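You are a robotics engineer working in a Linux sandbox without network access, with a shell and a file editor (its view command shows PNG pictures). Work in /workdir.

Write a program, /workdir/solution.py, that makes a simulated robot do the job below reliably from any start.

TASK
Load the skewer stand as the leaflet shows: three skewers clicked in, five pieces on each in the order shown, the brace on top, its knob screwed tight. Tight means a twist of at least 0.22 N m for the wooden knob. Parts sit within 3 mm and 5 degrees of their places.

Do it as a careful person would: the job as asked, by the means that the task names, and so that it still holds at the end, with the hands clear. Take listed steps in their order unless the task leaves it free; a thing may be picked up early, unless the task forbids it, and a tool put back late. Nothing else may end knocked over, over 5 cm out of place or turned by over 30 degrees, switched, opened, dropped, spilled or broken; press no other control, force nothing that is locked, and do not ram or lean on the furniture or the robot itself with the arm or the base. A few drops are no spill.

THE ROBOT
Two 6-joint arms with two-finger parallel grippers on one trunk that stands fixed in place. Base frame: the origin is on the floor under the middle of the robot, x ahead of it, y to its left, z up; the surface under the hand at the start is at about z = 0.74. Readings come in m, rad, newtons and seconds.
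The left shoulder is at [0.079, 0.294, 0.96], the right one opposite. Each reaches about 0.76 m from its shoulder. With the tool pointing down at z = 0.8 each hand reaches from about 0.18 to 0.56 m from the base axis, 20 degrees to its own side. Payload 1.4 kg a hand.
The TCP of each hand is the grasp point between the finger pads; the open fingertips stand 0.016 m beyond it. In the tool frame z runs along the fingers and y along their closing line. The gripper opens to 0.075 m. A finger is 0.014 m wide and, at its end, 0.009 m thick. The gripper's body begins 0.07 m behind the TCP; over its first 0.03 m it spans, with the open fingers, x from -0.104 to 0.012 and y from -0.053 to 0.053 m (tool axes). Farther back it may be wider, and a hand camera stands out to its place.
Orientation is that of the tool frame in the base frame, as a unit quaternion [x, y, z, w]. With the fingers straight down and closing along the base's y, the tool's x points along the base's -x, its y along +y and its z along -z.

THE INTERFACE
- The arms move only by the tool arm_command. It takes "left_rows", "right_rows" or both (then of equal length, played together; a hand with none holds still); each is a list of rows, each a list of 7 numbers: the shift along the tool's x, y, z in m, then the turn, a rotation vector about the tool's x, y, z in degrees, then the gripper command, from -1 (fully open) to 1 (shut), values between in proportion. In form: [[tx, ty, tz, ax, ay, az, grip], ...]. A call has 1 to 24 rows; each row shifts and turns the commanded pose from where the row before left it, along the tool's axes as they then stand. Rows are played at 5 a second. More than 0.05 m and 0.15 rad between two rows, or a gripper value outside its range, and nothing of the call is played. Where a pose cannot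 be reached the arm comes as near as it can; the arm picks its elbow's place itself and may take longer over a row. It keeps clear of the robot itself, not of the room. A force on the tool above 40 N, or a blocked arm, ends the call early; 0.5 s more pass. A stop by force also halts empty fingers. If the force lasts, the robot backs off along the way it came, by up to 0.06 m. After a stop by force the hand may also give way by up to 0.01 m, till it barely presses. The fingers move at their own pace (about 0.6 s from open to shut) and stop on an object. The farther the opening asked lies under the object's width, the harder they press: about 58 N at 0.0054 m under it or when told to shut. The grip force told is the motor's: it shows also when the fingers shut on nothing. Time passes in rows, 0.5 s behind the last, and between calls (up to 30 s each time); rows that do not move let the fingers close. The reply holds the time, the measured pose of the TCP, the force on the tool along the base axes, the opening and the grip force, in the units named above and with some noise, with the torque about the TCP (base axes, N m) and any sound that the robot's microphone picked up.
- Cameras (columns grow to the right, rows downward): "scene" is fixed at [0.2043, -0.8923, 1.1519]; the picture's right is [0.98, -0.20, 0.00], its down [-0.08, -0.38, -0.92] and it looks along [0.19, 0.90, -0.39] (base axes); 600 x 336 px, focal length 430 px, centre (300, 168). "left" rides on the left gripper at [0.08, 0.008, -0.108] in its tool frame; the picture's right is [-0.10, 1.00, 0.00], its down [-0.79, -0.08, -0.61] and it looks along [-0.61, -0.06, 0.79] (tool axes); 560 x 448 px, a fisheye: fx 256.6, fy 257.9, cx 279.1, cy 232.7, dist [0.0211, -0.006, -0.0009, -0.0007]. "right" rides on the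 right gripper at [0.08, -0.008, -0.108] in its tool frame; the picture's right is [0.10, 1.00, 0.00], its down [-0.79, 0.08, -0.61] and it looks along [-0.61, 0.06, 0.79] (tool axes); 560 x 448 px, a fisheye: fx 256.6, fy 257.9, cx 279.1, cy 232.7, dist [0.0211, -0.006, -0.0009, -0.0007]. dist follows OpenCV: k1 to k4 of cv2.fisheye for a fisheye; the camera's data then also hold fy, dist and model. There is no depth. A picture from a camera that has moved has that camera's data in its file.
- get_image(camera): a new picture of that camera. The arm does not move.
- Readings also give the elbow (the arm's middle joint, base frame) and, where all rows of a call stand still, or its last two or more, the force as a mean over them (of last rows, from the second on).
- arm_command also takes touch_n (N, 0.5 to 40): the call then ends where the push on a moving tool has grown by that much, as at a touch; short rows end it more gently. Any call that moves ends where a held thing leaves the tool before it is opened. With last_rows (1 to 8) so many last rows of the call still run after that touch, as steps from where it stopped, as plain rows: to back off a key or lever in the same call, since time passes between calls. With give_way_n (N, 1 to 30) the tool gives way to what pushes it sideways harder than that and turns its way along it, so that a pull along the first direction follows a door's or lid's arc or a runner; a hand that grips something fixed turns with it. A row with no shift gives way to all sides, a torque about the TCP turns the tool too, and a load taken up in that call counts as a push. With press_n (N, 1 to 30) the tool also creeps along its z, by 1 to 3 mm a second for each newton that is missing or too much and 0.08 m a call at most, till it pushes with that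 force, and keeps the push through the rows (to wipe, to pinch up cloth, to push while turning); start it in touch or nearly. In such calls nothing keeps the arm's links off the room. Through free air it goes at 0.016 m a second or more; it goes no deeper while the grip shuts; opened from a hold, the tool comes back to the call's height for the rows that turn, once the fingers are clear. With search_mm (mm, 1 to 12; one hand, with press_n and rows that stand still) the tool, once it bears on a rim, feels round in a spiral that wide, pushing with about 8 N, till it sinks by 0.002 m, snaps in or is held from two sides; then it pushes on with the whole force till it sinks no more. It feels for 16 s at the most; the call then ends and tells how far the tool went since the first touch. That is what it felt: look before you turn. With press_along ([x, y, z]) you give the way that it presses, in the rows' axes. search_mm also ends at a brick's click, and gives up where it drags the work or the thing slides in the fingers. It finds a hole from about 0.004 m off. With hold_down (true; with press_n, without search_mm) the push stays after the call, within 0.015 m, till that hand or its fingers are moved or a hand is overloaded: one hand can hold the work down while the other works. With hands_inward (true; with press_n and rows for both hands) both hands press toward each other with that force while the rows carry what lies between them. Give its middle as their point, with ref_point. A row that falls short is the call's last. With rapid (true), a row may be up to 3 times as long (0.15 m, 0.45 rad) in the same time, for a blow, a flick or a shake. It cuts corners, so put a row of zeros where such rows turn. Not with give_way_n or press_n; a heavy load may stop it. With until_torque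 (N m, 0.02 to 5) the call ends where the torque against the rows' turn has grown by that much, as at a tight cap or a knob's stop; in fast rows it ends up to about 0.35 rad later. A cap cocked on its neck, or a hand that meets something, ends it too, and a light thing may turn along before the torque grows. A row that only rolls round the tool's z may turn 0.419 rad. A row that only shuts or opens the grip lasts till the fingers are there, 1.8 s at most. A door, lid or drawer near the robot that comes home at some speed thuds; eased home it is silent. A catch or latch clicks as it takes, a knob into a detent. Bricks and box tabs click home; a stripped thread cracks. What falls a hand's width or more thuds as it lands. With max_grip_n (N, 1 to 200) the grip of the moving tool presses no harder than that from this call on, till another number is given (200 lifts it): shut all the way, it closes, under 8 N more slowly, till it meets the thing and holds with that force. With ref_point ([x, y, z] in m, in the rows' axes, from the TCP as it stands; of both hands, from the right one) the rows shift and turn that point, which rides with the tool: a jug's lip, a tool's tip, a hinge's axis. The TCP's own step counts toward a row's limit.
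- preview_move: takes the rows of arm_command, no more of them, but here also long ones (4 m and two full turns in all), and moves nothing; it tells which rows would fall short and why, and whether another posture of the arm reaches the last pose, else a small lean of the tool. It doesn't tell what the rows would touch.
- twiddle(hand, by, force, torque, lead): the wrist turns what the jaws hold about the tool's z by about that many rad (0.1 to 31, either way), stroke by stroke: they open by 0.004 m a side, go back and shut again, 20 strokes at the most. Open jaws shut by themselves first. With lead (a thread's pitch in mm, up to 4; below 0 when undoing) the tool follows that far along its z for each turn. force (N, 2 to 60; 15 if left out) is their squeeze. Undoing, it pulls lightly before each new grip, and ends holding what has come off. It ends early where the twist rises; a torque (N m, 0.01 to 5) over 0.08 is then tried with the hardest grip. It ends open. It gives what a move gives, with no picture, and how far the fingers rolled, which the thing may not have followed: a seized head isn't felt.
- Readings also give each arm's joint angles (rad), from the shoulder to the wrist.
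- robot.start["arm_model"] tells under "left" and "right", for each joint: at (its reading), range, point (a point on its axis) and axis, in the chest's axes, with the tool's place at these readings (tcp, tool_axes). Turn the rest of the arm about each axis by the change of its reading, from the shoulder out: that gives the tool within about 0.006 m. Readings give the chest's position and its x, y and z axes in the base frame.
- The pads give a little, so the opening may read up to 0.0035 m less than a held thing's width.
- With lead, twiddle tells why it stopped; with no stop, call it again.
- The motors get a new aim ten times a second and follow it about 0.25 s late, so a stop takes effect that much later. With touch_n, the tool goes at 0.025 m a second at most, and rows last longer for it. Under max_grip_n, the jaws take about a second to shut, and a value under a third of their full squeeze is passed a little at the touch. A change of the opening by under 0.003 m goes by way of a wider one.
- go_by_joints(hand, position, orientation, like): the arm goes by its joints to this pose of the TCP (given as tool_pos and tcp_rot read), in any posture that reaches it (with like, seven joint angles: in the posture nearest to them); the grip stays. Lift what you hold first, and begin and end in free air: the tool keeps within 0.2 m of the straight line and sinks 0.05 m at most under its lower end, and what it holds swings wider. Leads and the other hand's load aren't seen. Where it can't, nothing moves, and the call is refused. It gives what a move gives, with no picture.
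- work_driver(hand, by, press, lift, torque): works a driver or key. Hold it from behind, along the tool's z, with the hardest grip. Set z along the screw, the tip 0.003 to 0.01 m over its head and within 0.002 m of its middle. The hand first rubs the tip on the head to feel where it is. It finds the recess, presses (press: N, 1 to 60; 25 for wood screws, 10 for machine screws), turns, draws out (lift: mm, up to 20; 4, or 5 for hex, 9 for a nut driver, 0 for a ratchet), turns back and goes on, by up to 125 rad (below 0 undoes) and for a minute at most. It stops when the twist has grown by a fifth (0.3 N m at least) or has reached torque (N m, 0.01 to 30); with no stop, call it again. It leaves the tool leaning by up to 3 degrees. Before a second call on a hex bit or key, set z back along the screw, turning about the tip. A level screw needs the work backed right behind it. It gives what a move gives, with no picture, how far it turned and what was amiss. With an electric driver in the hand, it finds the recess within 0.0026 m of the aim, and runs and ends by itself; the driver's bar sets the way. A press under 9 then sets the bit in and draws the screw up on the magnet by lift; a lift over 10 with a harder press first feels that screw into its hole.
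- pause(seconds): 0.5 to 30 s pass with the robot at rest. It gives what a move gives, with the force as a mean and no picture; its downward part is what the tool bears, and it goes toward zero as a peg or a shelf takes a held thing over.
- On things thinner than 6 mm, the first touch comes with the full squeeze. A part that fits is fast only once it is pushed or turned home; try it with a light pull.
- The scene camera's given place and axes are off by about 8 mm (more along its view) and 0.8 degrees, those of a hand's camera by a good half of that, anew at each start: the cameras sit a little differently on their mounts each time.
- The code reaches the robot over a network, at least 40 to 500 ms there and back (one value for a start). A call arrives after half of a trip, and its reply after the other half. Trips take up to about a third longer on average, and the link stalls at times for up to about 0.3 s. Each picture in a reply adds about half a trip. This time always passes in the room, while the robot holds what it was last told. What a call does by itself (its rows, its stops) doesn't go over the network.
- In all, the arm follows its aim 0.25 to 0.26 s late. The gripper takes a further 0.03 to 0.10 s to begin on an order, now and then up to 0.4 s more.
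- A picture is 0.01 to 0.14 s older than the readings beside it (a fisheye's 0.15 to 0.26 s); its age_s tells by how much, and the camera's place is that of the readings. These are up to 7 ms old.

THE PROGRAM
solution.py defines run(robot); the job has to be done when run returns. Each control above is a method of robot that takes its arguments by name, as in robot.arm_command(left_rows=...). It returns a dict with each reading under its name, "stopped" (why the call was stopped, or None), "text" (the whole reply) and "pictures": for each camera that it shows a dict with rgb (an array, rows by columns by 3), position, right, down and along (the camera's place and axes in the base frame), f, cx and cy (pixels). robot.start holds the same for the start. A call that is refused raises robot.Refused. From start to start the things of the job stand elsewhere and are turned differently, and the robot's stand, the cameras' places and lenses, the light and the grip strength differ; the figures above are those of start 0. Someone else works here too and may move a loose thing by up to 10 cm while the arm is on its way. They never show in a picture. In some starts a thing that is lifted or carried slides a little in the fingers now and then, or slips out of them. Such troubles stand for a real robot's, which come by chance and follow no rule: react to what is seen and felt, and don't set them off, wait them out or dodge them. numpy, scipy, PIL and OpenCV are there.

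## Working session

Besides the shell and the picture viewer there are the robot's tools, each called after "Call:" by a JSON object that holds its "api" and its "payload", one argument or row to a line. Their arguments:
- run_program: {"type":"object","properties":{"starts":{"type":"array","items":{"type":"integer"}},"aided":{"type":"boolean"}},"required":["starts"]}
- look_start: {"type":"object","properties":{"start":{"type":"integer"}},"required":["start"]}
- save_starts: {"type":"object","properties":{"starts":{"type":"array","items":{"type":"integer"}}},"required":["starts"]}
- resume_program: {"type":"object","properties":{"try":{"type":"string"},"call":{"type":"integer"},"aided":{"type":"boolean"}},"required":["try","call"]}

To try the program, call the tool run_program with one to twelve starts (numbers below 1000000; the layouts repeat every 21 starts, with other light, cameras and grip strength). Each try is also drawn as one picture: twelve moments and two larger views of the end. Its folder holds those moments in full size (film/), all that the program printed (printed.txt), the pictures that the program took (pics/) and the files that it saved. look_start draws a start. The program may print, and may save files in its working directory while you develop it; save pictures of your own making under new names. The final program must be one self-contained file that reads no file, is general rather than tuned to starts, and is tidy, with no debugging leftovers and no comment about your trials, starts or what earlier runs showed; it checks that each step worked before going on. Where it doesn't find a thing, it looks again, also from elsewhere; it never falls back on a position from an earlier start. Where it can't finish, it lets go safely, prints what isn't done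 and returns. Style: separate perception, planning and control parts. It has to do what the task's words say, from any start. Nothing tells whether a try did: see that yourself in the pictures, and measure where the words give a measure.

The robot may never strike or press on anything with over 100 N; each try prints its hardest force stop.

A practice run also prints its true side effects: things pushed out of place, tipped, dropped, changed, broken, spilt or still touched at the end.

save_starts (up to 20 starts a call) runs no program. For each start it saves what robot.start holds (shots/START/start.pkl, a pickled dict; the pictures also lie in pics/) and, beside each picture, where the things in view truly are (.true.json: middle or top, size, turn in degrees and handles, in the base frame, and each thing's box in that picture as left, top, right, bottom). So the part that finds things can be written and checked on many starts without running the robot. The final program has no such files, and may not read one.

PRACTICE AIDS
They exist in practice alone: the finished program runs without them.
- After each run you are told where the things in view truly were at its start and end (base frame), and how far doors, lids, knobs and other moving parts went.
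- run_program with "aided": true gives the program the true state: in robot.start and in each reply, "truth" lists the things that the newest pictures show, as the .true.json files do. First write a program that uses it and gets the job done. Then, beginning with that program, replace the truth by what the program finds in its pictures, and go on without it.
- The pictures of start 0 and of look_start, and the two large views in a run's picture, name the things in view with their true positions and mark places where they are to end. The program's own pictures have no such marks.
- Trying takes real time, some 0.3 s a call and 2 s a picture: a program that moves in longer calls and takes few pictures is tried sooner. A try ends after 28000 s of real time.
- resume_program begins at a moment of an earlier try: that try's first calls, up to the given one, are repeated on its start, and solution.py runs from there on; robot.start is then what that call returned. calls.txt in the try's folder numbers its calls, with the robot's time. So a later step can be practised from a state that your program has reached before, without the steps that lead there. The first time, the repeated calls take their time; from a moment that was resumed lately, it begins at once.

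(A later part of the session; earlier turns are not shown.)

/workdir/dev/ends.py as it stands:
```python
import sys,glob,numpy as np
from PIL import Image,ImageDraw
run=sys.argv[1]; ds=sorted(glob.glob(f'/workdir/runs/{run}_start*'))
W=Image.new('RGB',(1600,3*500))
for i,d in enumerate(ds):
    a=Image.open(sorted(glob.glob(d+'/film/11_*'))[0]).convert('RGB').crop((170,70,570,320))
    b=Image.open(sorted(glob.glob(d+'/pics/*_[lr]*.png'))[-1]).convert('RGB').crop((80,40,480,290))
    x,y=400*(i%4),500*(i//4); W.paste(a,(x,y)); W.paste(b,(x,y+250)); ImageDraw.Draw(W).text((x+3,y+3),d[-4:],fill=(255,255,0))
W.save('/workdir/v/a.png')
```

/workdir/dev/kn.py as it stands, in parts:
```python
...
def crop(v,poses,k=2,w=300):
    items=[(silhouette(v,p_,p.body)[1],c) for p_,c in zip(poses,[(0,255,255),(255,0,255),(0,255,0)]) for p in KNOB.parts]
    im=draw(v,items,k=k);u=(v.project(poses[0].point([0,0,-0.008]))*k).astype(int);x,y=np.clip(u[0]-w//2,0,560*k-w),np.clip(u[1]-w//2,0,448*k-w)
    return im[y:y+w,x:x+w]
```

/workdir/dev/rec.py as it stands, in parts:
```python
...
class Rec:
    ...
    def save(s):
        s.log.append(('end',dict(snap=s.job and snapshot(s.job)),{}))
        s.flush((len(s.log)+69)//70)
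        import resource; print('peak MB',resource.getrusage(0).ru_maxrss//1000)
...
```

```bash
cmp /workdir/solution.py /workdir/final_060.py && echo same; cd /workdir/dev; python3 ends.py 060; ls /workdir; ls /workdir/tries 2>/dev/null | tail -15
```

```text
same
__pycache__
dev
dev_bak_018
dev_bak_026
dev_bak_027
dev_bak_033
dev_bak_037
dev_bak_040
dev_bak_047
dev_bak_048
dev_bak_049
dev_bak_050
dev_bak_056
dev_bak_060
final_040.py
final_047.py
final_050.py
final_056.py
final_060.py
pics
runs
shots
solution.py
start0
tab.py
v
```

View /workdir/v/a.png

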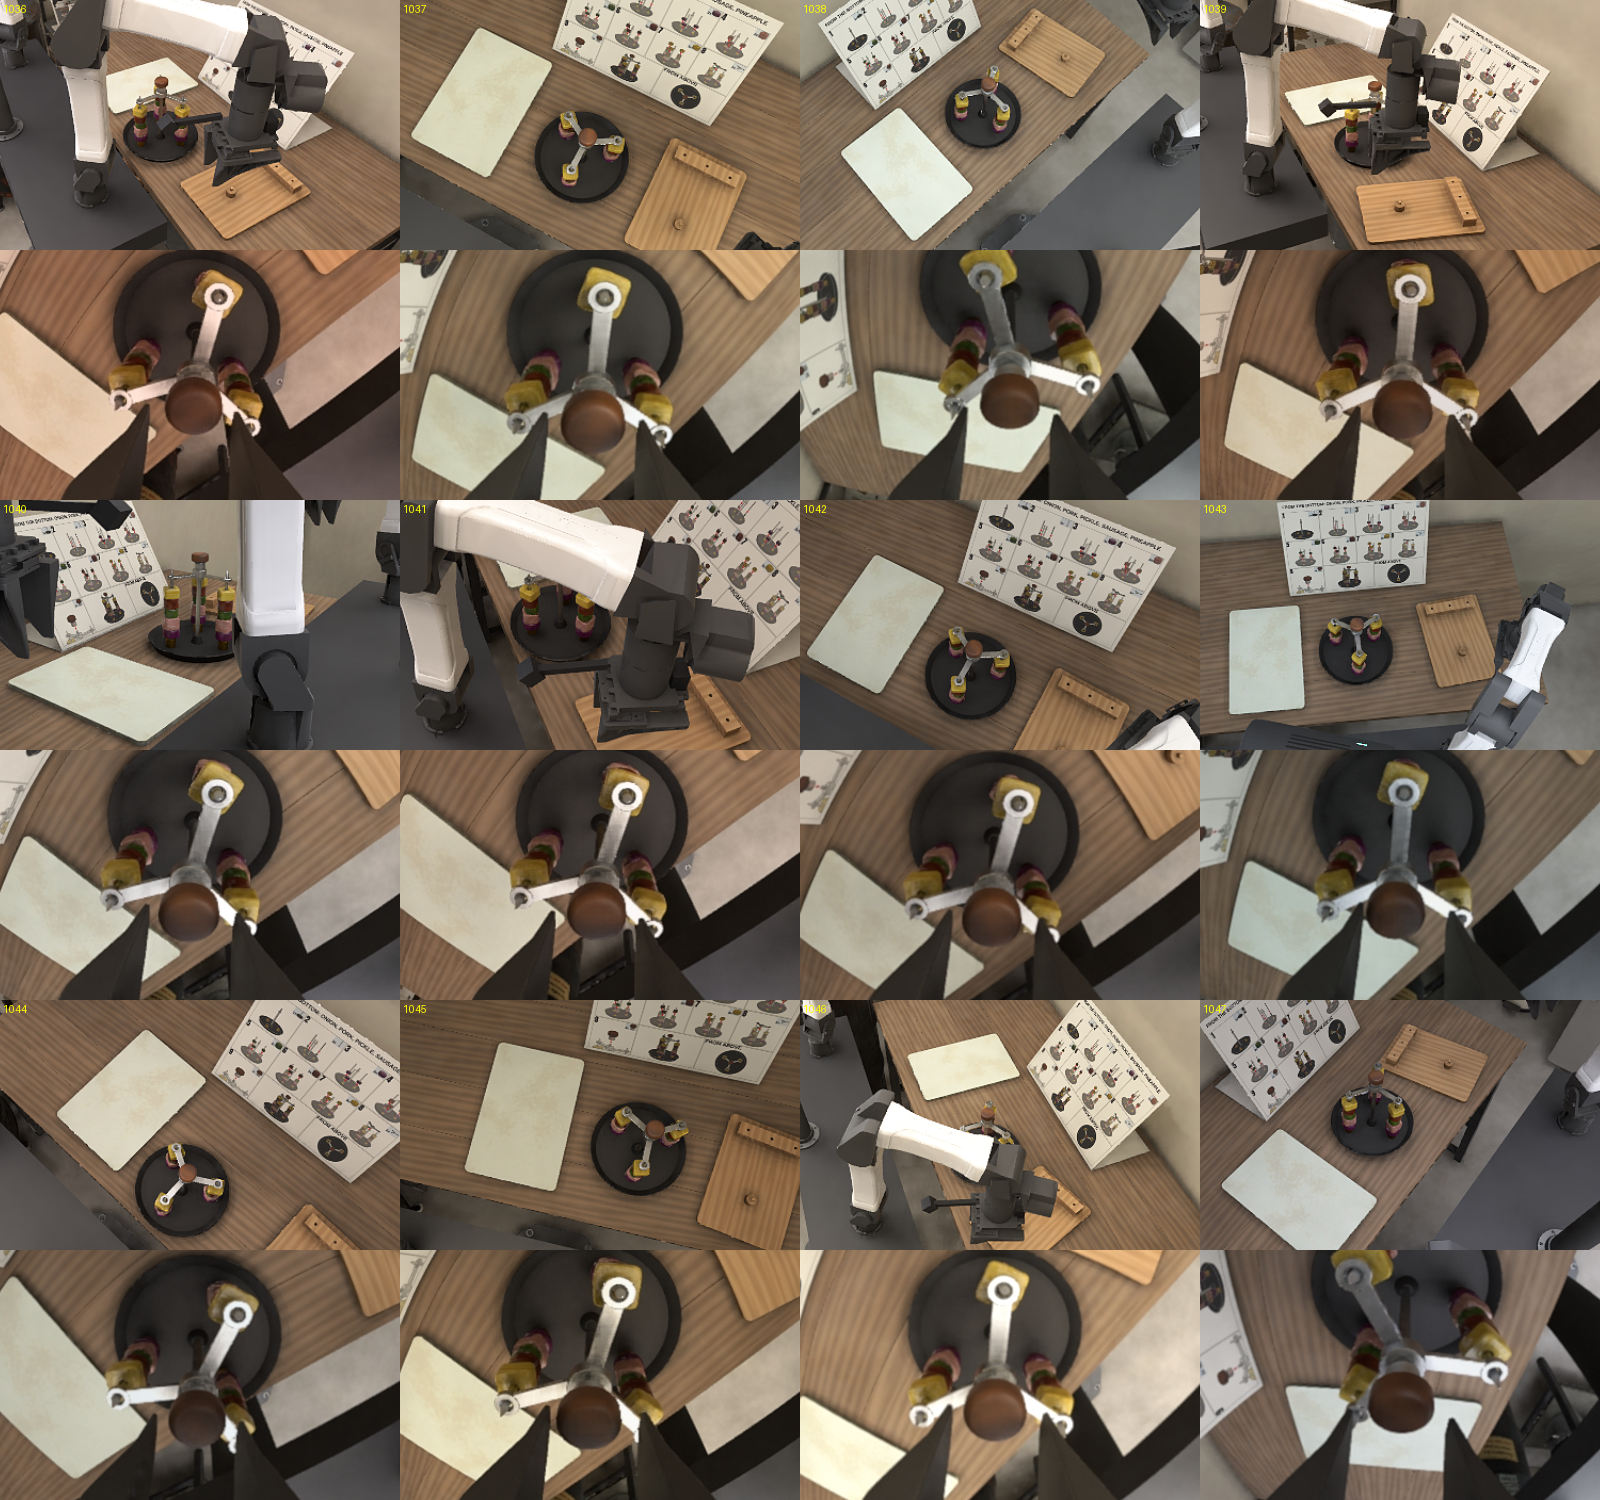

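```bash
cd /workdir/runs; ls | grep 060; ls 060_start1044; echo; cat 060_start1044/printed.txt; echo ----; cat 060_start1047/printed.txt; echo; head -20 060_start1044/calls.txt; grep -n -i -E "force|stop" 060_start1044/calls.txt | head -20; cat /workdir/dev/mont.py /workdir/dev/ends.py
```

```text
060_start1036
060_start1037
060_start1038
060_start1039
060_start1040
060_start1041
060_start1042
060_start1043
060_start1044
060_start1045
060_start1046
060_start1047
calls.txt
film
film.png
pics
printed.txt
solution.py

Setback with the pork: it lies otherwise than it seemed
Setback with the brace: it isn't to be seen
Setback with the brace: it slipped out of the jaws
Setback with the brace: it isn't to be seen
The stand is loaded and its knob is tight.
----
Setback with the knob: it slipped out of the jaws
Setback with the knob: stopped in row 4 (right hand): the force on the tool passed its limit at 40 N (the readings are from after the stop); the commanded pose is now the measured one
Setback with the knob: there is no way to take it
The stand is loaded and its knob is tight.

1 1.8 s arm_command
2 2.0 s get_image
3 3.6 s arm_command
4 3.8 s get_image
5 5.9 s arm_command
6 6.1 s get_image
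7 8.5 s arm_command
8 8.6 s get_image
9 11.0 s arm_command
10 11.2 s get_image
11 13.4 s arm_command
12 13.5 s get_image
13 16.3 s arm_command
14 16.4 s get_image
15 18.6 s arm_command
16 18.8 s get_image
17 20.8 s arm_command
18 20.9 s get_image
19 23.1 s arm_command
20 23.2 s get_image
import sys,glob
from PIL import Image, ImageDraw
d=sys.argv[1]; cols=int(sys.argv[2]); names=sys.argv[3:]
fs=[glob.glob(f'/workdir/runs/{d}/pics/{int(n):03d}_*.png')[0] for n in names]
W=min(560,1680//cols); H=W*448//560
M=Image.new('RGB',(W*cols,H*(-(-len(fs)//cols))))
for i,f in enumerate(fs):
    t=Image.open(f).convert('RGB').resize((W,H)); ImageDraw.Draw(t).text((4,4),f.split('/')[-1],fill=(255,255,0))
    M.paste(t,((i%cols)*W,(i//cols)*H))
M.save('/workdir/v/a.png')
import sys,glob,numpy as np
from PIL import Image,ImageDraw
run=sys.argv[1]; ds=sorted(glob.glob(f'/workdir/runs/{run}_start*'))
W=Image.new('RGB',(1600,3*500))
for i,d in enumerate(ds):
    a=Image.open(sorted(glob.glob(d+'/film/11_*'))[0]).convert('RGB').crop((170,70,570,320))
    b=Image.open(sorted(glob.glob(d+'/pics/*_[lr]*.png'))[-1]).convert('RGB').crop((80,40,480,290))
    x,y=400*(i%4),500*(i//4); W.paste(a,(x,y)); W.paste(b,(x,y+250)); ImageDraw.Draw(W).text((x+3,y+3),d[-4:],fill=(255,255,0))
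W.save('/workdir/v/a.png')
```

```bash
cd /workdir/runs; tail -130 060_start1047/calls.txt | awk '{printf "%s:%s:%s  ", $1,$2,$4} END{print ""}'; ls 060_start1047/pics/*.png | tail -45 | xargs -n1 basename | tr '\n' ' '; echo; ls 060_start1047/film; echo; ls 060_start1044/pics/*.png | tail -70 | xargs -n1 basename | tr '\n' ' '; echo; cd /workdir; wc -l solution.py; grep -n -i -E "DEV|truth|open\(|imwrite|pickle\.load|np\.load|np\.save|start ?[0-9]|trial|debug|earlier run" solution.py | head -20; python3 -m pyflakes solution.py 2>&1 | head; cat 060_start1047/pics/*.json 2>/dev/null | head -0
```

```text
593:1072.0:arm_command  594:1073.8:arm_command  595:1087.5:arm_command  596:1090.8:arm_command  597:1091.1:get_image  598:1093.4:arm_command  599:1094.6:arm_command  600:1096.7:arm_command  601:1097.0:get_image  602:1098.9:arm_command  603:1100.8:arm_command  604:1105.9:arm_command  605:1106.2:get_image  606:1109.2:arm_command  607:1110.4:arm_command  608:1112.2:arm_command  609:1115.9:arm_command  610:1121.3:arm_command  611:1121.6:get_image  612:1123.8:arm_command  613:1125.0:arm_command  614:1127.2:arm_command  615:1127.5:get_image  616:1128.9:arm_command  617:1130.6:arm_command  618:1132.4:arm_command  619:1136.4:arm_command  620:1136.7:get_image  621:1138.8:arm_command  622:1140.0:arm_command  623:1141.2:arm_command  624:1142.5:arm_command  625:1143.7:arm_command  626:1144.0:get_image  627:1145.8:arm_command  628:1147.4:arm_command  629:1152.0:arm_command  630:1153.2:arm_command  631:1155.3:arm_command  632:1155.6:get_image  633:1158.3:arm_command  634:1160.5:arm_command  635:1162.5:arm_command  636:1164.5:arm_command  637:1164.8:get_image  638:1167.0:arm_command  639:1168.7:arm_command  640:1173.5:arm_command  641:1174.8:arm_command  642:1179.6:arm_command  643:1180.8:arm_command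  644:1186.0:arm_command  645:1187.2:arm_command  646:1192.0:arm_command  647:1193.2:arm_command  648:1198.0:arm_command  649:1199.3:arm_command  650:1204.1:arm_command  651:1205.8:arm_command  652:1210.6:arm_command  653:1211.8:arm_command  654:1216.7:arm_command  655:1218.4:arm_command  656:1223.6:arm_command  657:1224.8:arm_command  658:1229.6:arm_command  659:1230.8:arm_command  660:1235.7:arm_command  661:1236.9:arm_command  662:1241.7:arm_command  663:1242.9:arm_command  664:1247.7:arm_command  665:1248.9:arm_command  666:1253.7:arm_command  667:1255.5:arm_command  668:1260.3:arm_command  669:1261.5:arm_command  670:1266.3:arm_command  671:1268.0:arm_command  672:1272.8:arm_command  673:1274.0:arm_command  674:1278.9:arm_command  675:1280.6:arm_command  676:1285.8:arm_command  677:1287.0:arm_command  678:1291.8:arm_command  679:1293.6:arm_command  680:1298.4:arm_command  681:1299.6:arm_command  682:1304.4:arm_command  683:1305.6:arm_command  684:1310.8:arm_command  685:1312.0:arm_command  686:1316.8:arm_command  687:1319.0:arm_command  688:1323.8:arm_command  689:1325.0:arm_command  690:1329.8:arm_command  691:1331.0:arm_command  692:1336.3:arm_command  693:1337.5:arm_command  694:1342.3:arm_command  695:1344.0:arm_command  696:1348.8:arm_command  697:1350.0:arm_command  698:1354.9:arm_command  699:1356.6:arm_command  700:1361.4:arm_command  701:1362.6:arm_command  702:1367.4:arm_command  703:1368.7:arm_command  704:1373.5:arm_command  705:1375.1:arm_command  706:1379.9:arm_command  707:1381.1:arm_command  708:1383.3:arm_command  709:1384.5:arm_command  710:1385.7:arm_command  711:1386.9:arm_command  712:1388.1:arm_command  713:1389.4:arm_command  714:1390.6:arm_command  715:1391.8:arm_command  716:1393.0:arm_command  717:1394.2:arm_command  718:1395.4:arm_command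  719:1396.6:arm_command  720:1397.8:arm_command  721:1399.5:arm_command  722:1403.9:arm_command  
536_right.png 538_right.png 540_right.png 542_right.png 545_right.png 550_right.png 557_left.png 559_left.png 561_left.png 563_left.png 565_left.png 567_left.png 570_right.png 572_right.png 575_right.png 577_right.png 579_right.png 581_right.png 584_left.png 586_left.png 588_left.png 590_left.png 592_left.png 594_left.png 597_right.png 599_right.png 601_right.png 604_right.png 606_right.png 608_right.png 611_right.png 623_right.png 631_right.png 634_right.png 643_right.png 647_right.png 654_left.png 658_left.png 662_left.png 668_right.png 672_right.png 678_right.png 684_right.png 690_right.png 695_right.png 
00_0s.png
01_61s.png
02_96s.png
03_158s.png
04_224s.png
05_350s.png
06_485s.png
07_703s.png
08_824s.png
09_1015s.png
10_1187s.png
11_1404s.png

431_left.png 436_right.png 442_right.png 451_right.png 453_right.png 463_right.png 467_left.png 471_left.png 477_left.png 479_left.png 486_left.png 488_left.png 492_left.png 496_left.png 499_left.png 512_left.png 516_left.png 522_left.png 524_left.png 527_left.png 531_left.png 535_left.png 544_left.png 546_left.png 548_left.png 550_left.png 552_left.png 554_left.png 556_left.png 559_right.png 561_right.png 563_right.png 565_right.png 568_right.png 570_right.png 572_right.png 576_right.png 585_left.png 587_left.png 589_left.png 591_left.png 593_left.png 595_left.png 599_right.png 601_right.png 603_right.png 605_right.png 607_right.png 609_right.png 612_left.png 614_left.png 616_left.png 618_left.png 620_left.png 623_right.png 625_right.png 627_right.png 630_right.png 632_right.png 634_right.png 638_right.png 644_right.png 649_right.png 659_right.png 661_right.png 666_right.png 673_right.png 675_right.png 685_right.png 688_right.png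 
2695 solution.py
515:    edges, agreement is their share of those in sight, and doubt the standard deviation of x.
python3.13: No module named pyflakes
```

```bash
cd /workdir/dev; python3 mont.py 060_start1047 4 597 599 601 604 606 608 611 623 631 634 643 647 654 658 662 668; cp /workdir/v/a.png /workdir/v/k1047.png; python3 mont.py 060_start1044 4 531 535 544 559 565 572 576 585 599 623 630 634 638 644 649 659; cp /workdir/v/a.png /workdir/v/k1044.png
```

```text
(no output)
```

View /workdir/v/k1047.png

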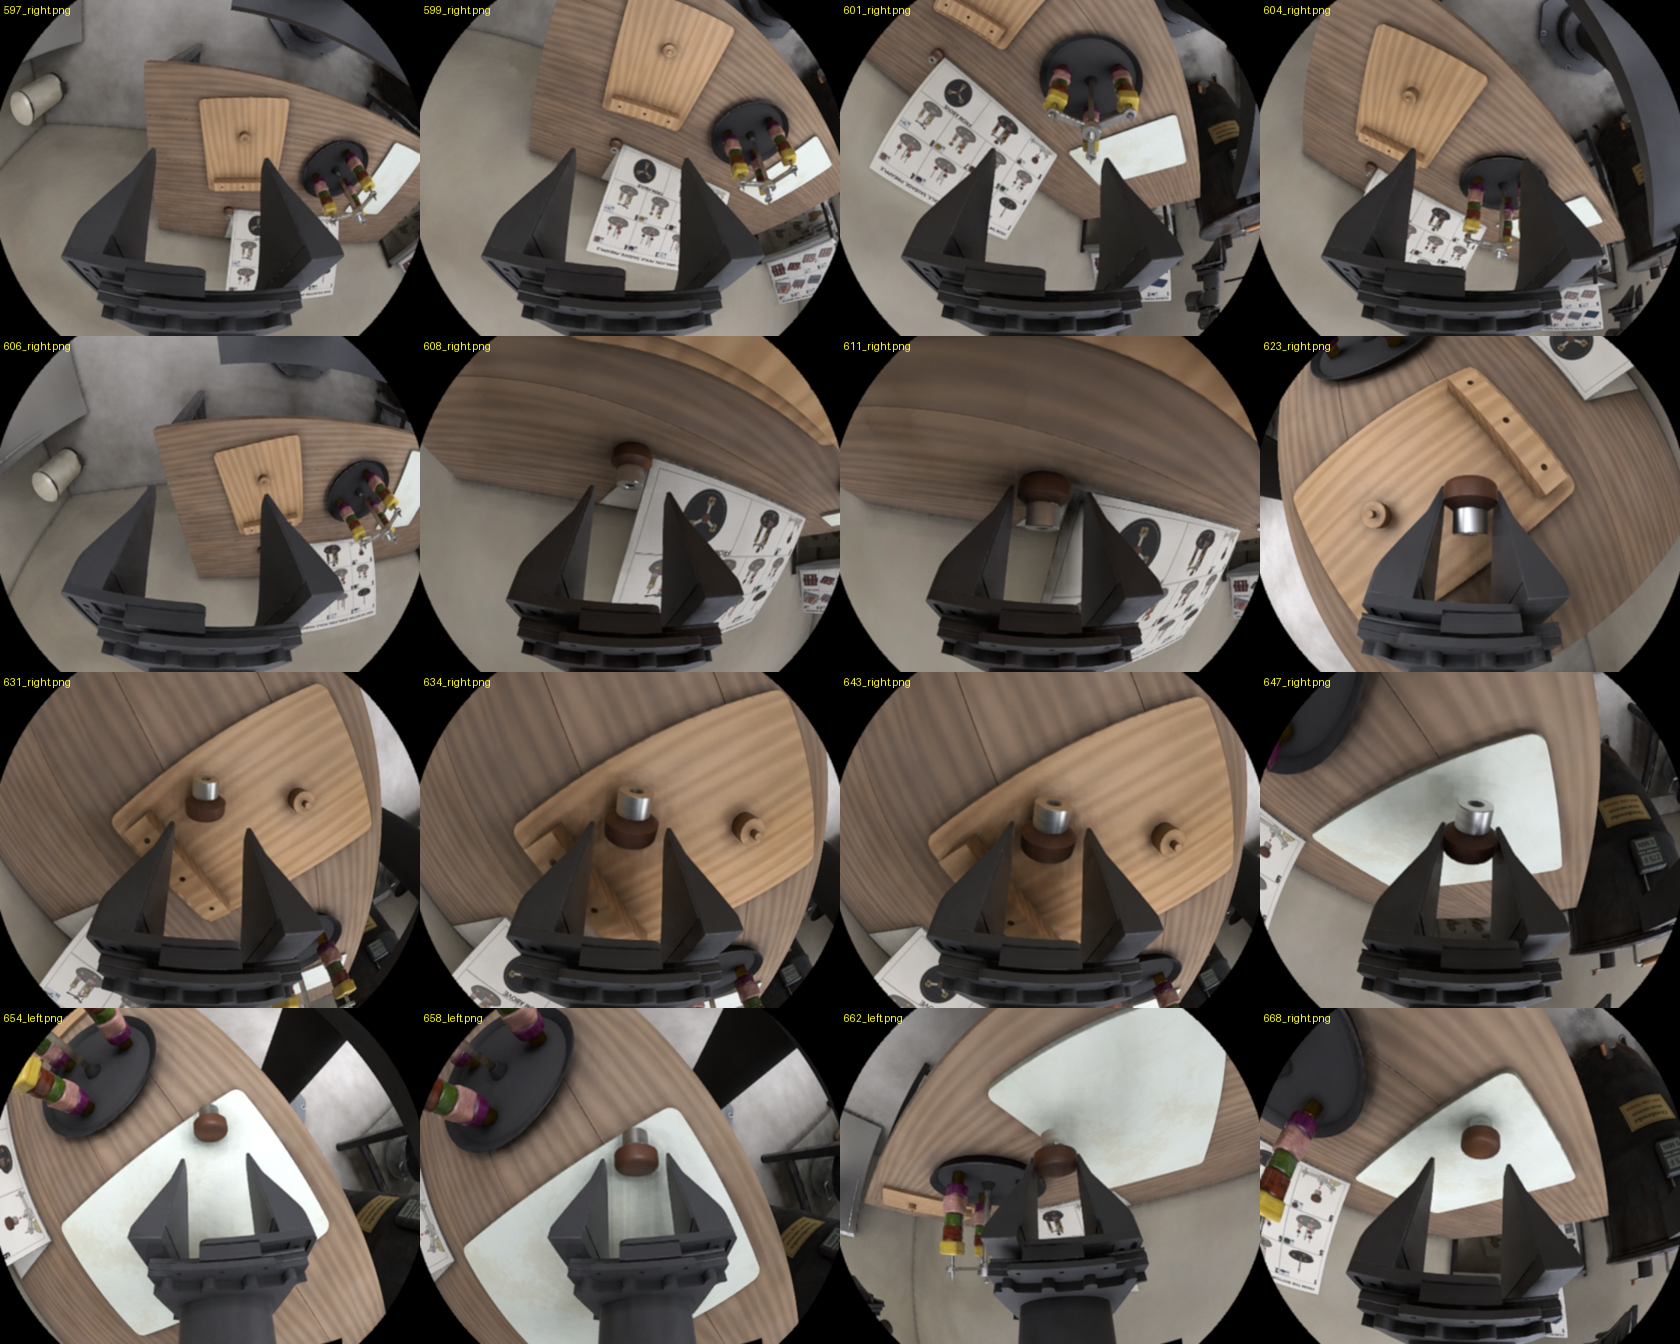

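View /workdir/v/k1044.png

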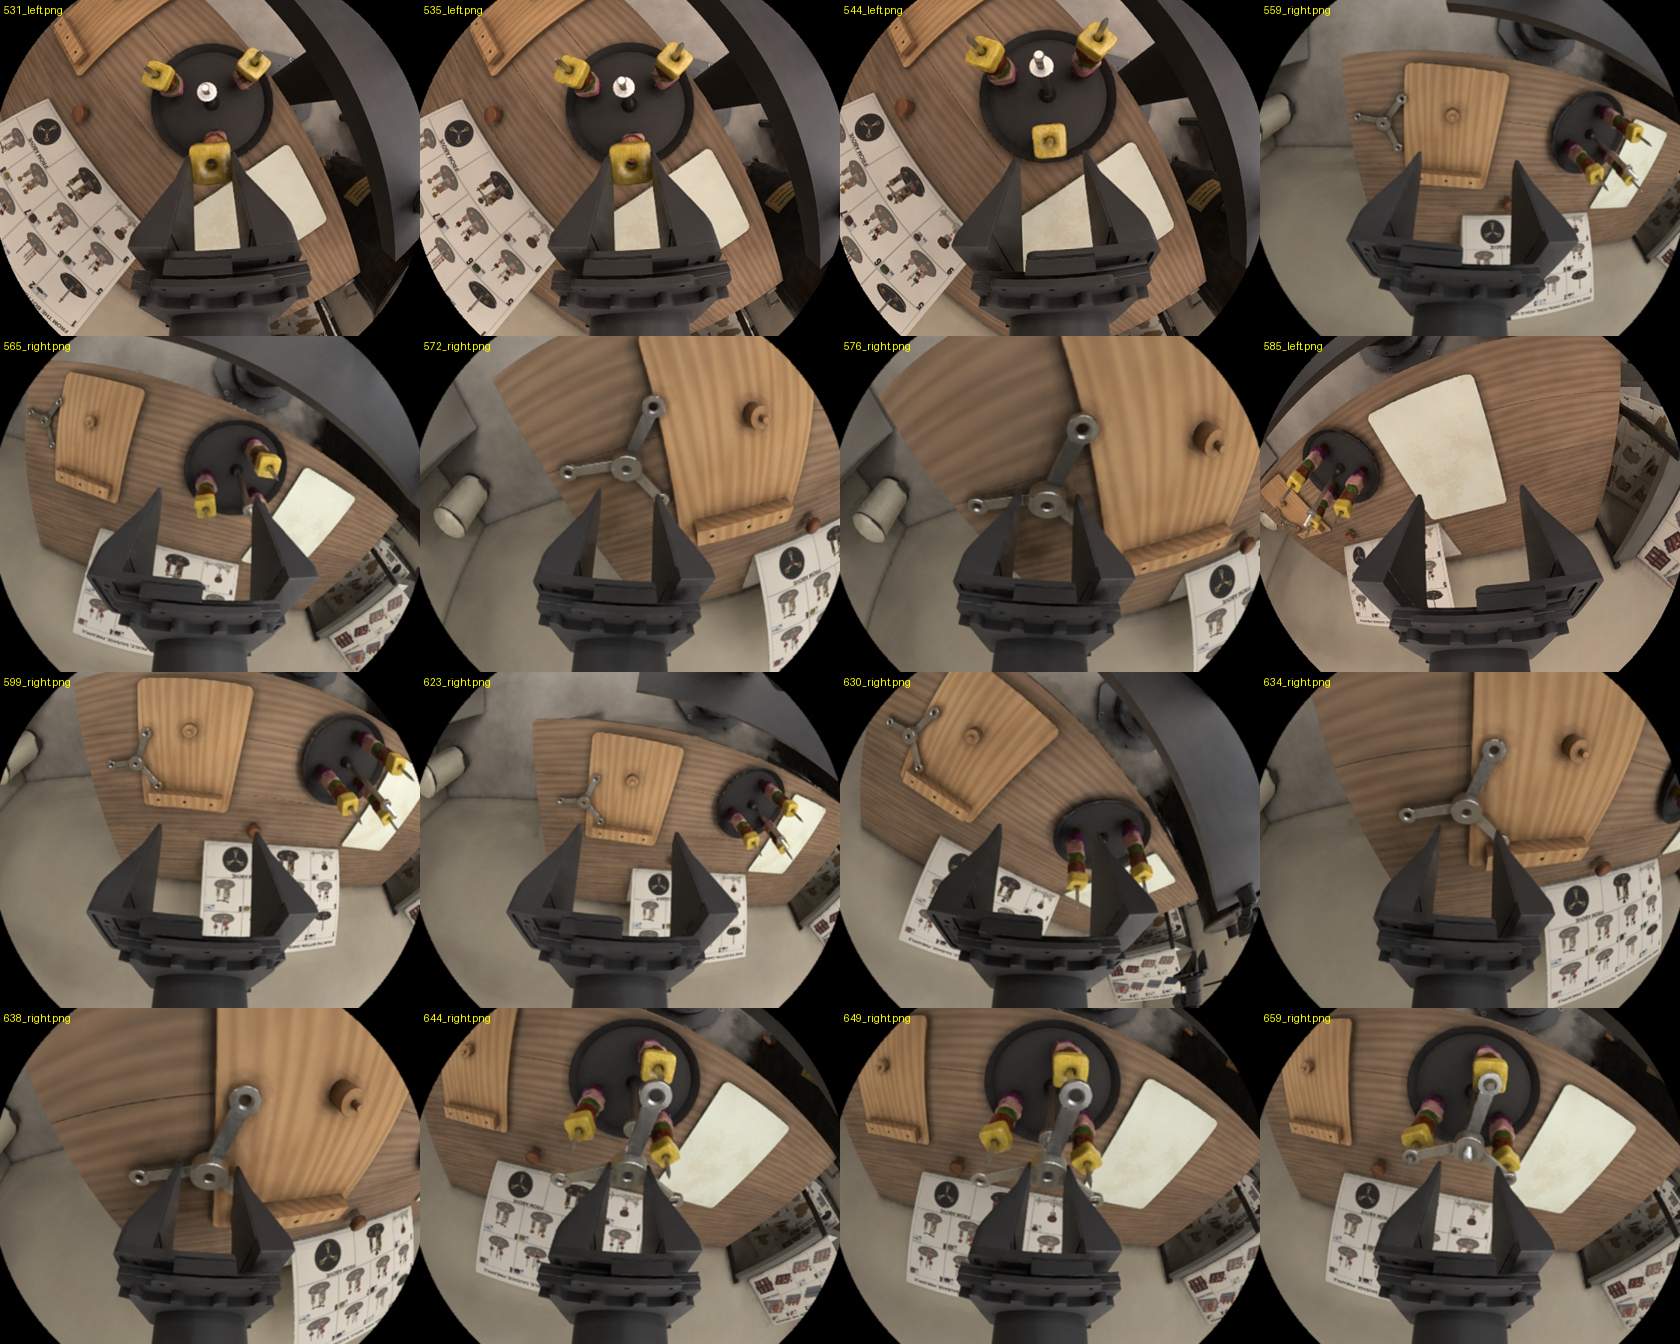

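```bash
cd /workdir/runs; python3 - <<'E'
import glob
from PIL import Image, ImageDraw
S=[1036,1041,1044,1046]
W=Image.new('RGB',(1680,8*200))
for r,s in enumerate(S):
    fs=sorted(glob.glob(f'060_start{s}/film/*.png'))
    for i,f in enumerate(fs[:12]):
        im=Image.open(f).convert('RGB')
        t=im.crop((170,60,590,360)).resize((280,200))
        ImageDraw.Draw(t).text((3,3),f'{s} '+f.split('/')[-1],fill=(255,255,0))
        W.paste(t,((i%6)*280,(2*r+i//6)*200))
W.save('/workdir/v/a.png')
E
for s in 1036 1041 1046; do echo == $s; cat 060_start$s/printed.txt; echo; done
```

```text
== 1036
The stand is loaded and its knob is tight.

== 1041
Setback with the pork: it slipped out of the jaws
The stand is loaded and its knob is tight.

== 1046
Setback with the skewer: it sits askew in the jaws
Setback with the skewer: it slipped out of the jaws
Setback with the skewer: it sits askew in the jaws
Setback with the sausage: it slipped out of the jaws
The stand is loaded and its knob is tight.
```

View /workdir/v/a.png

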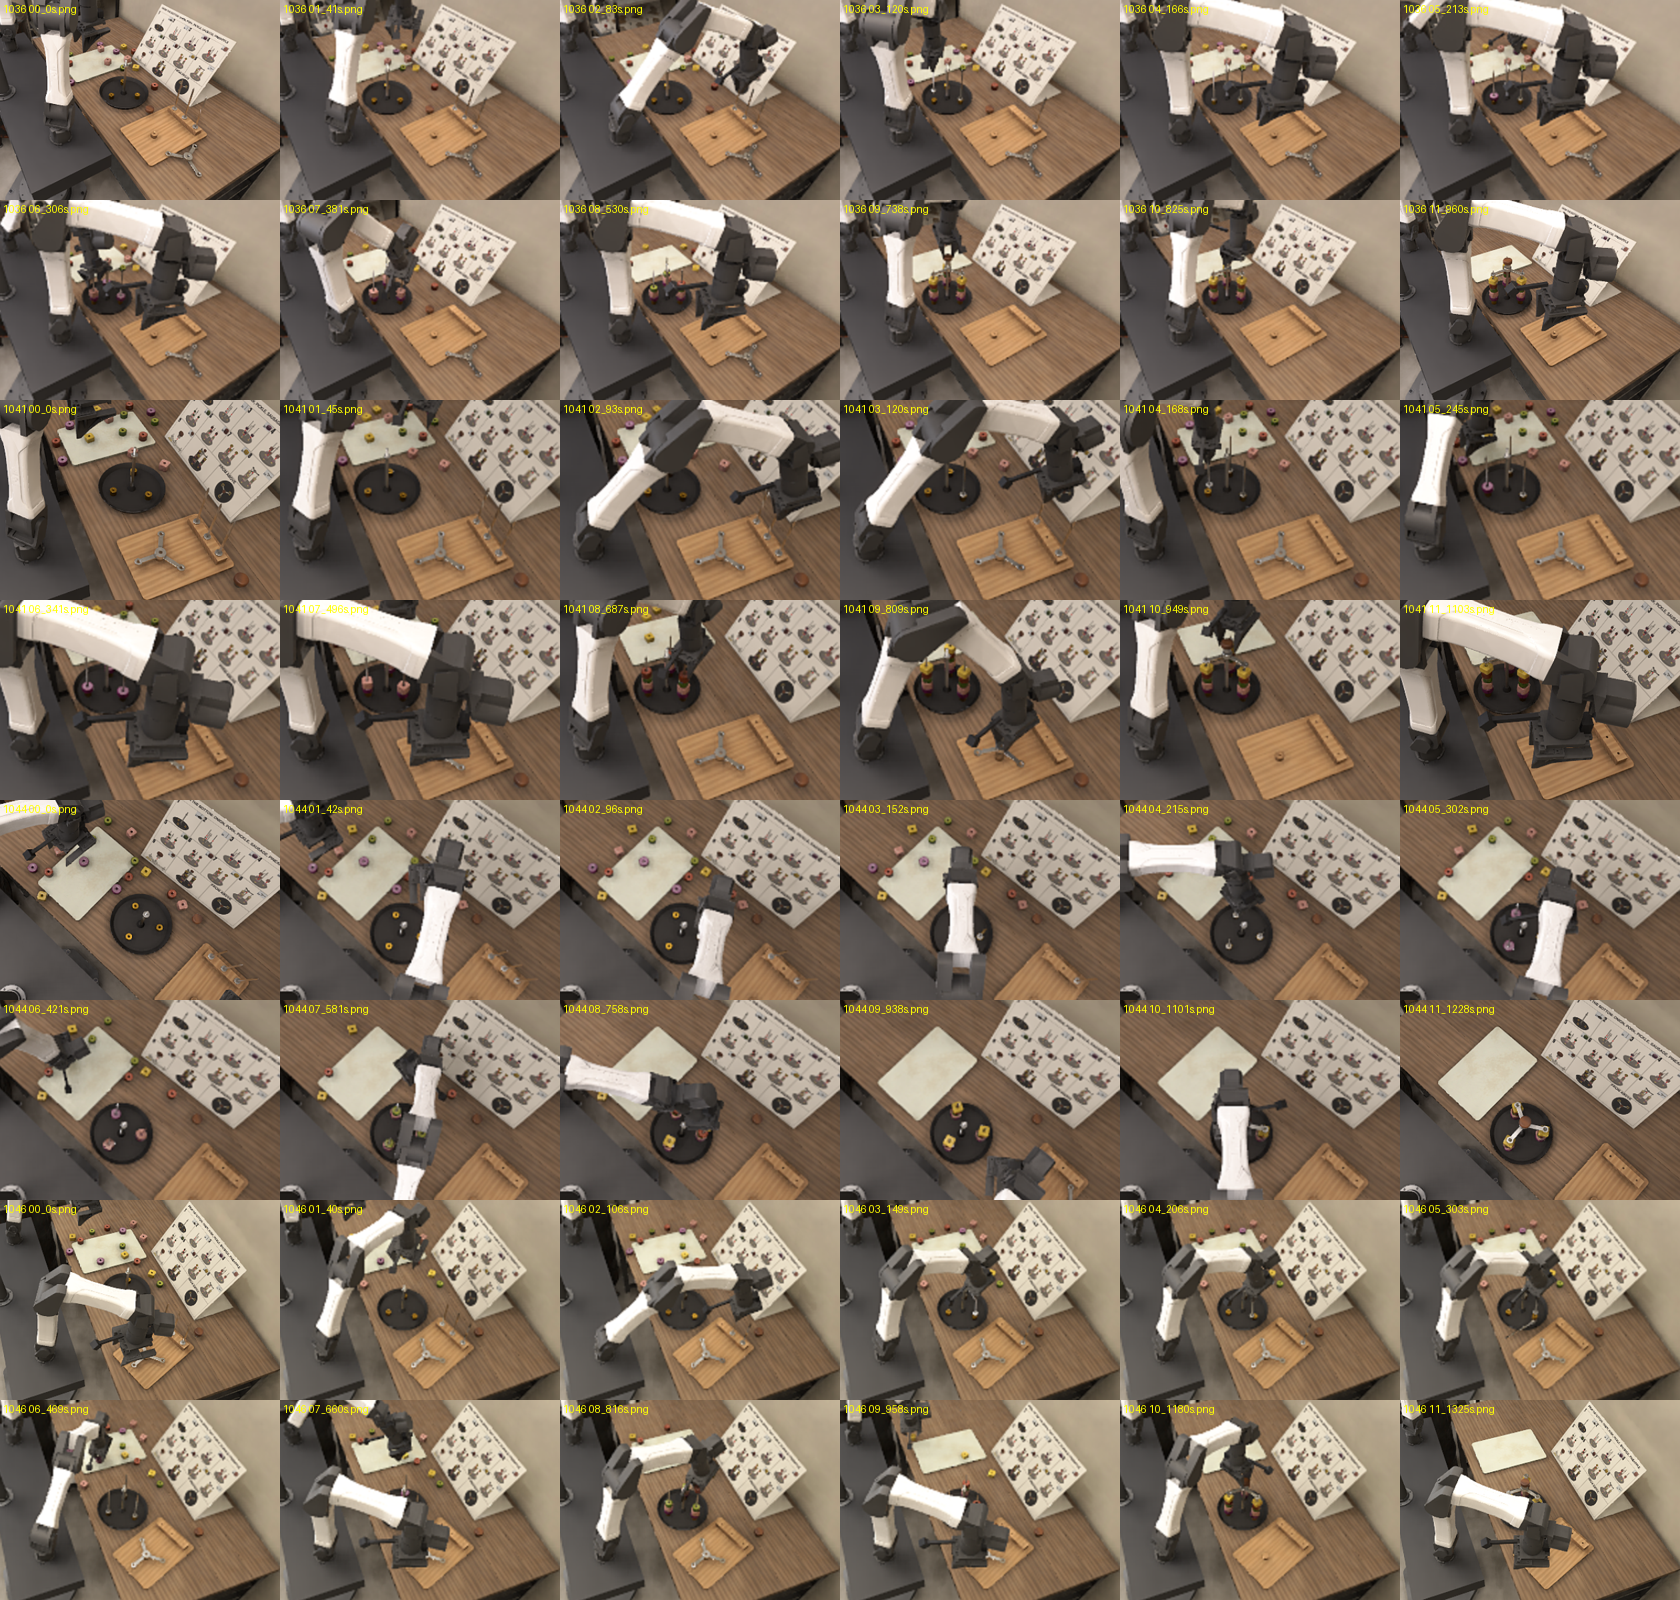

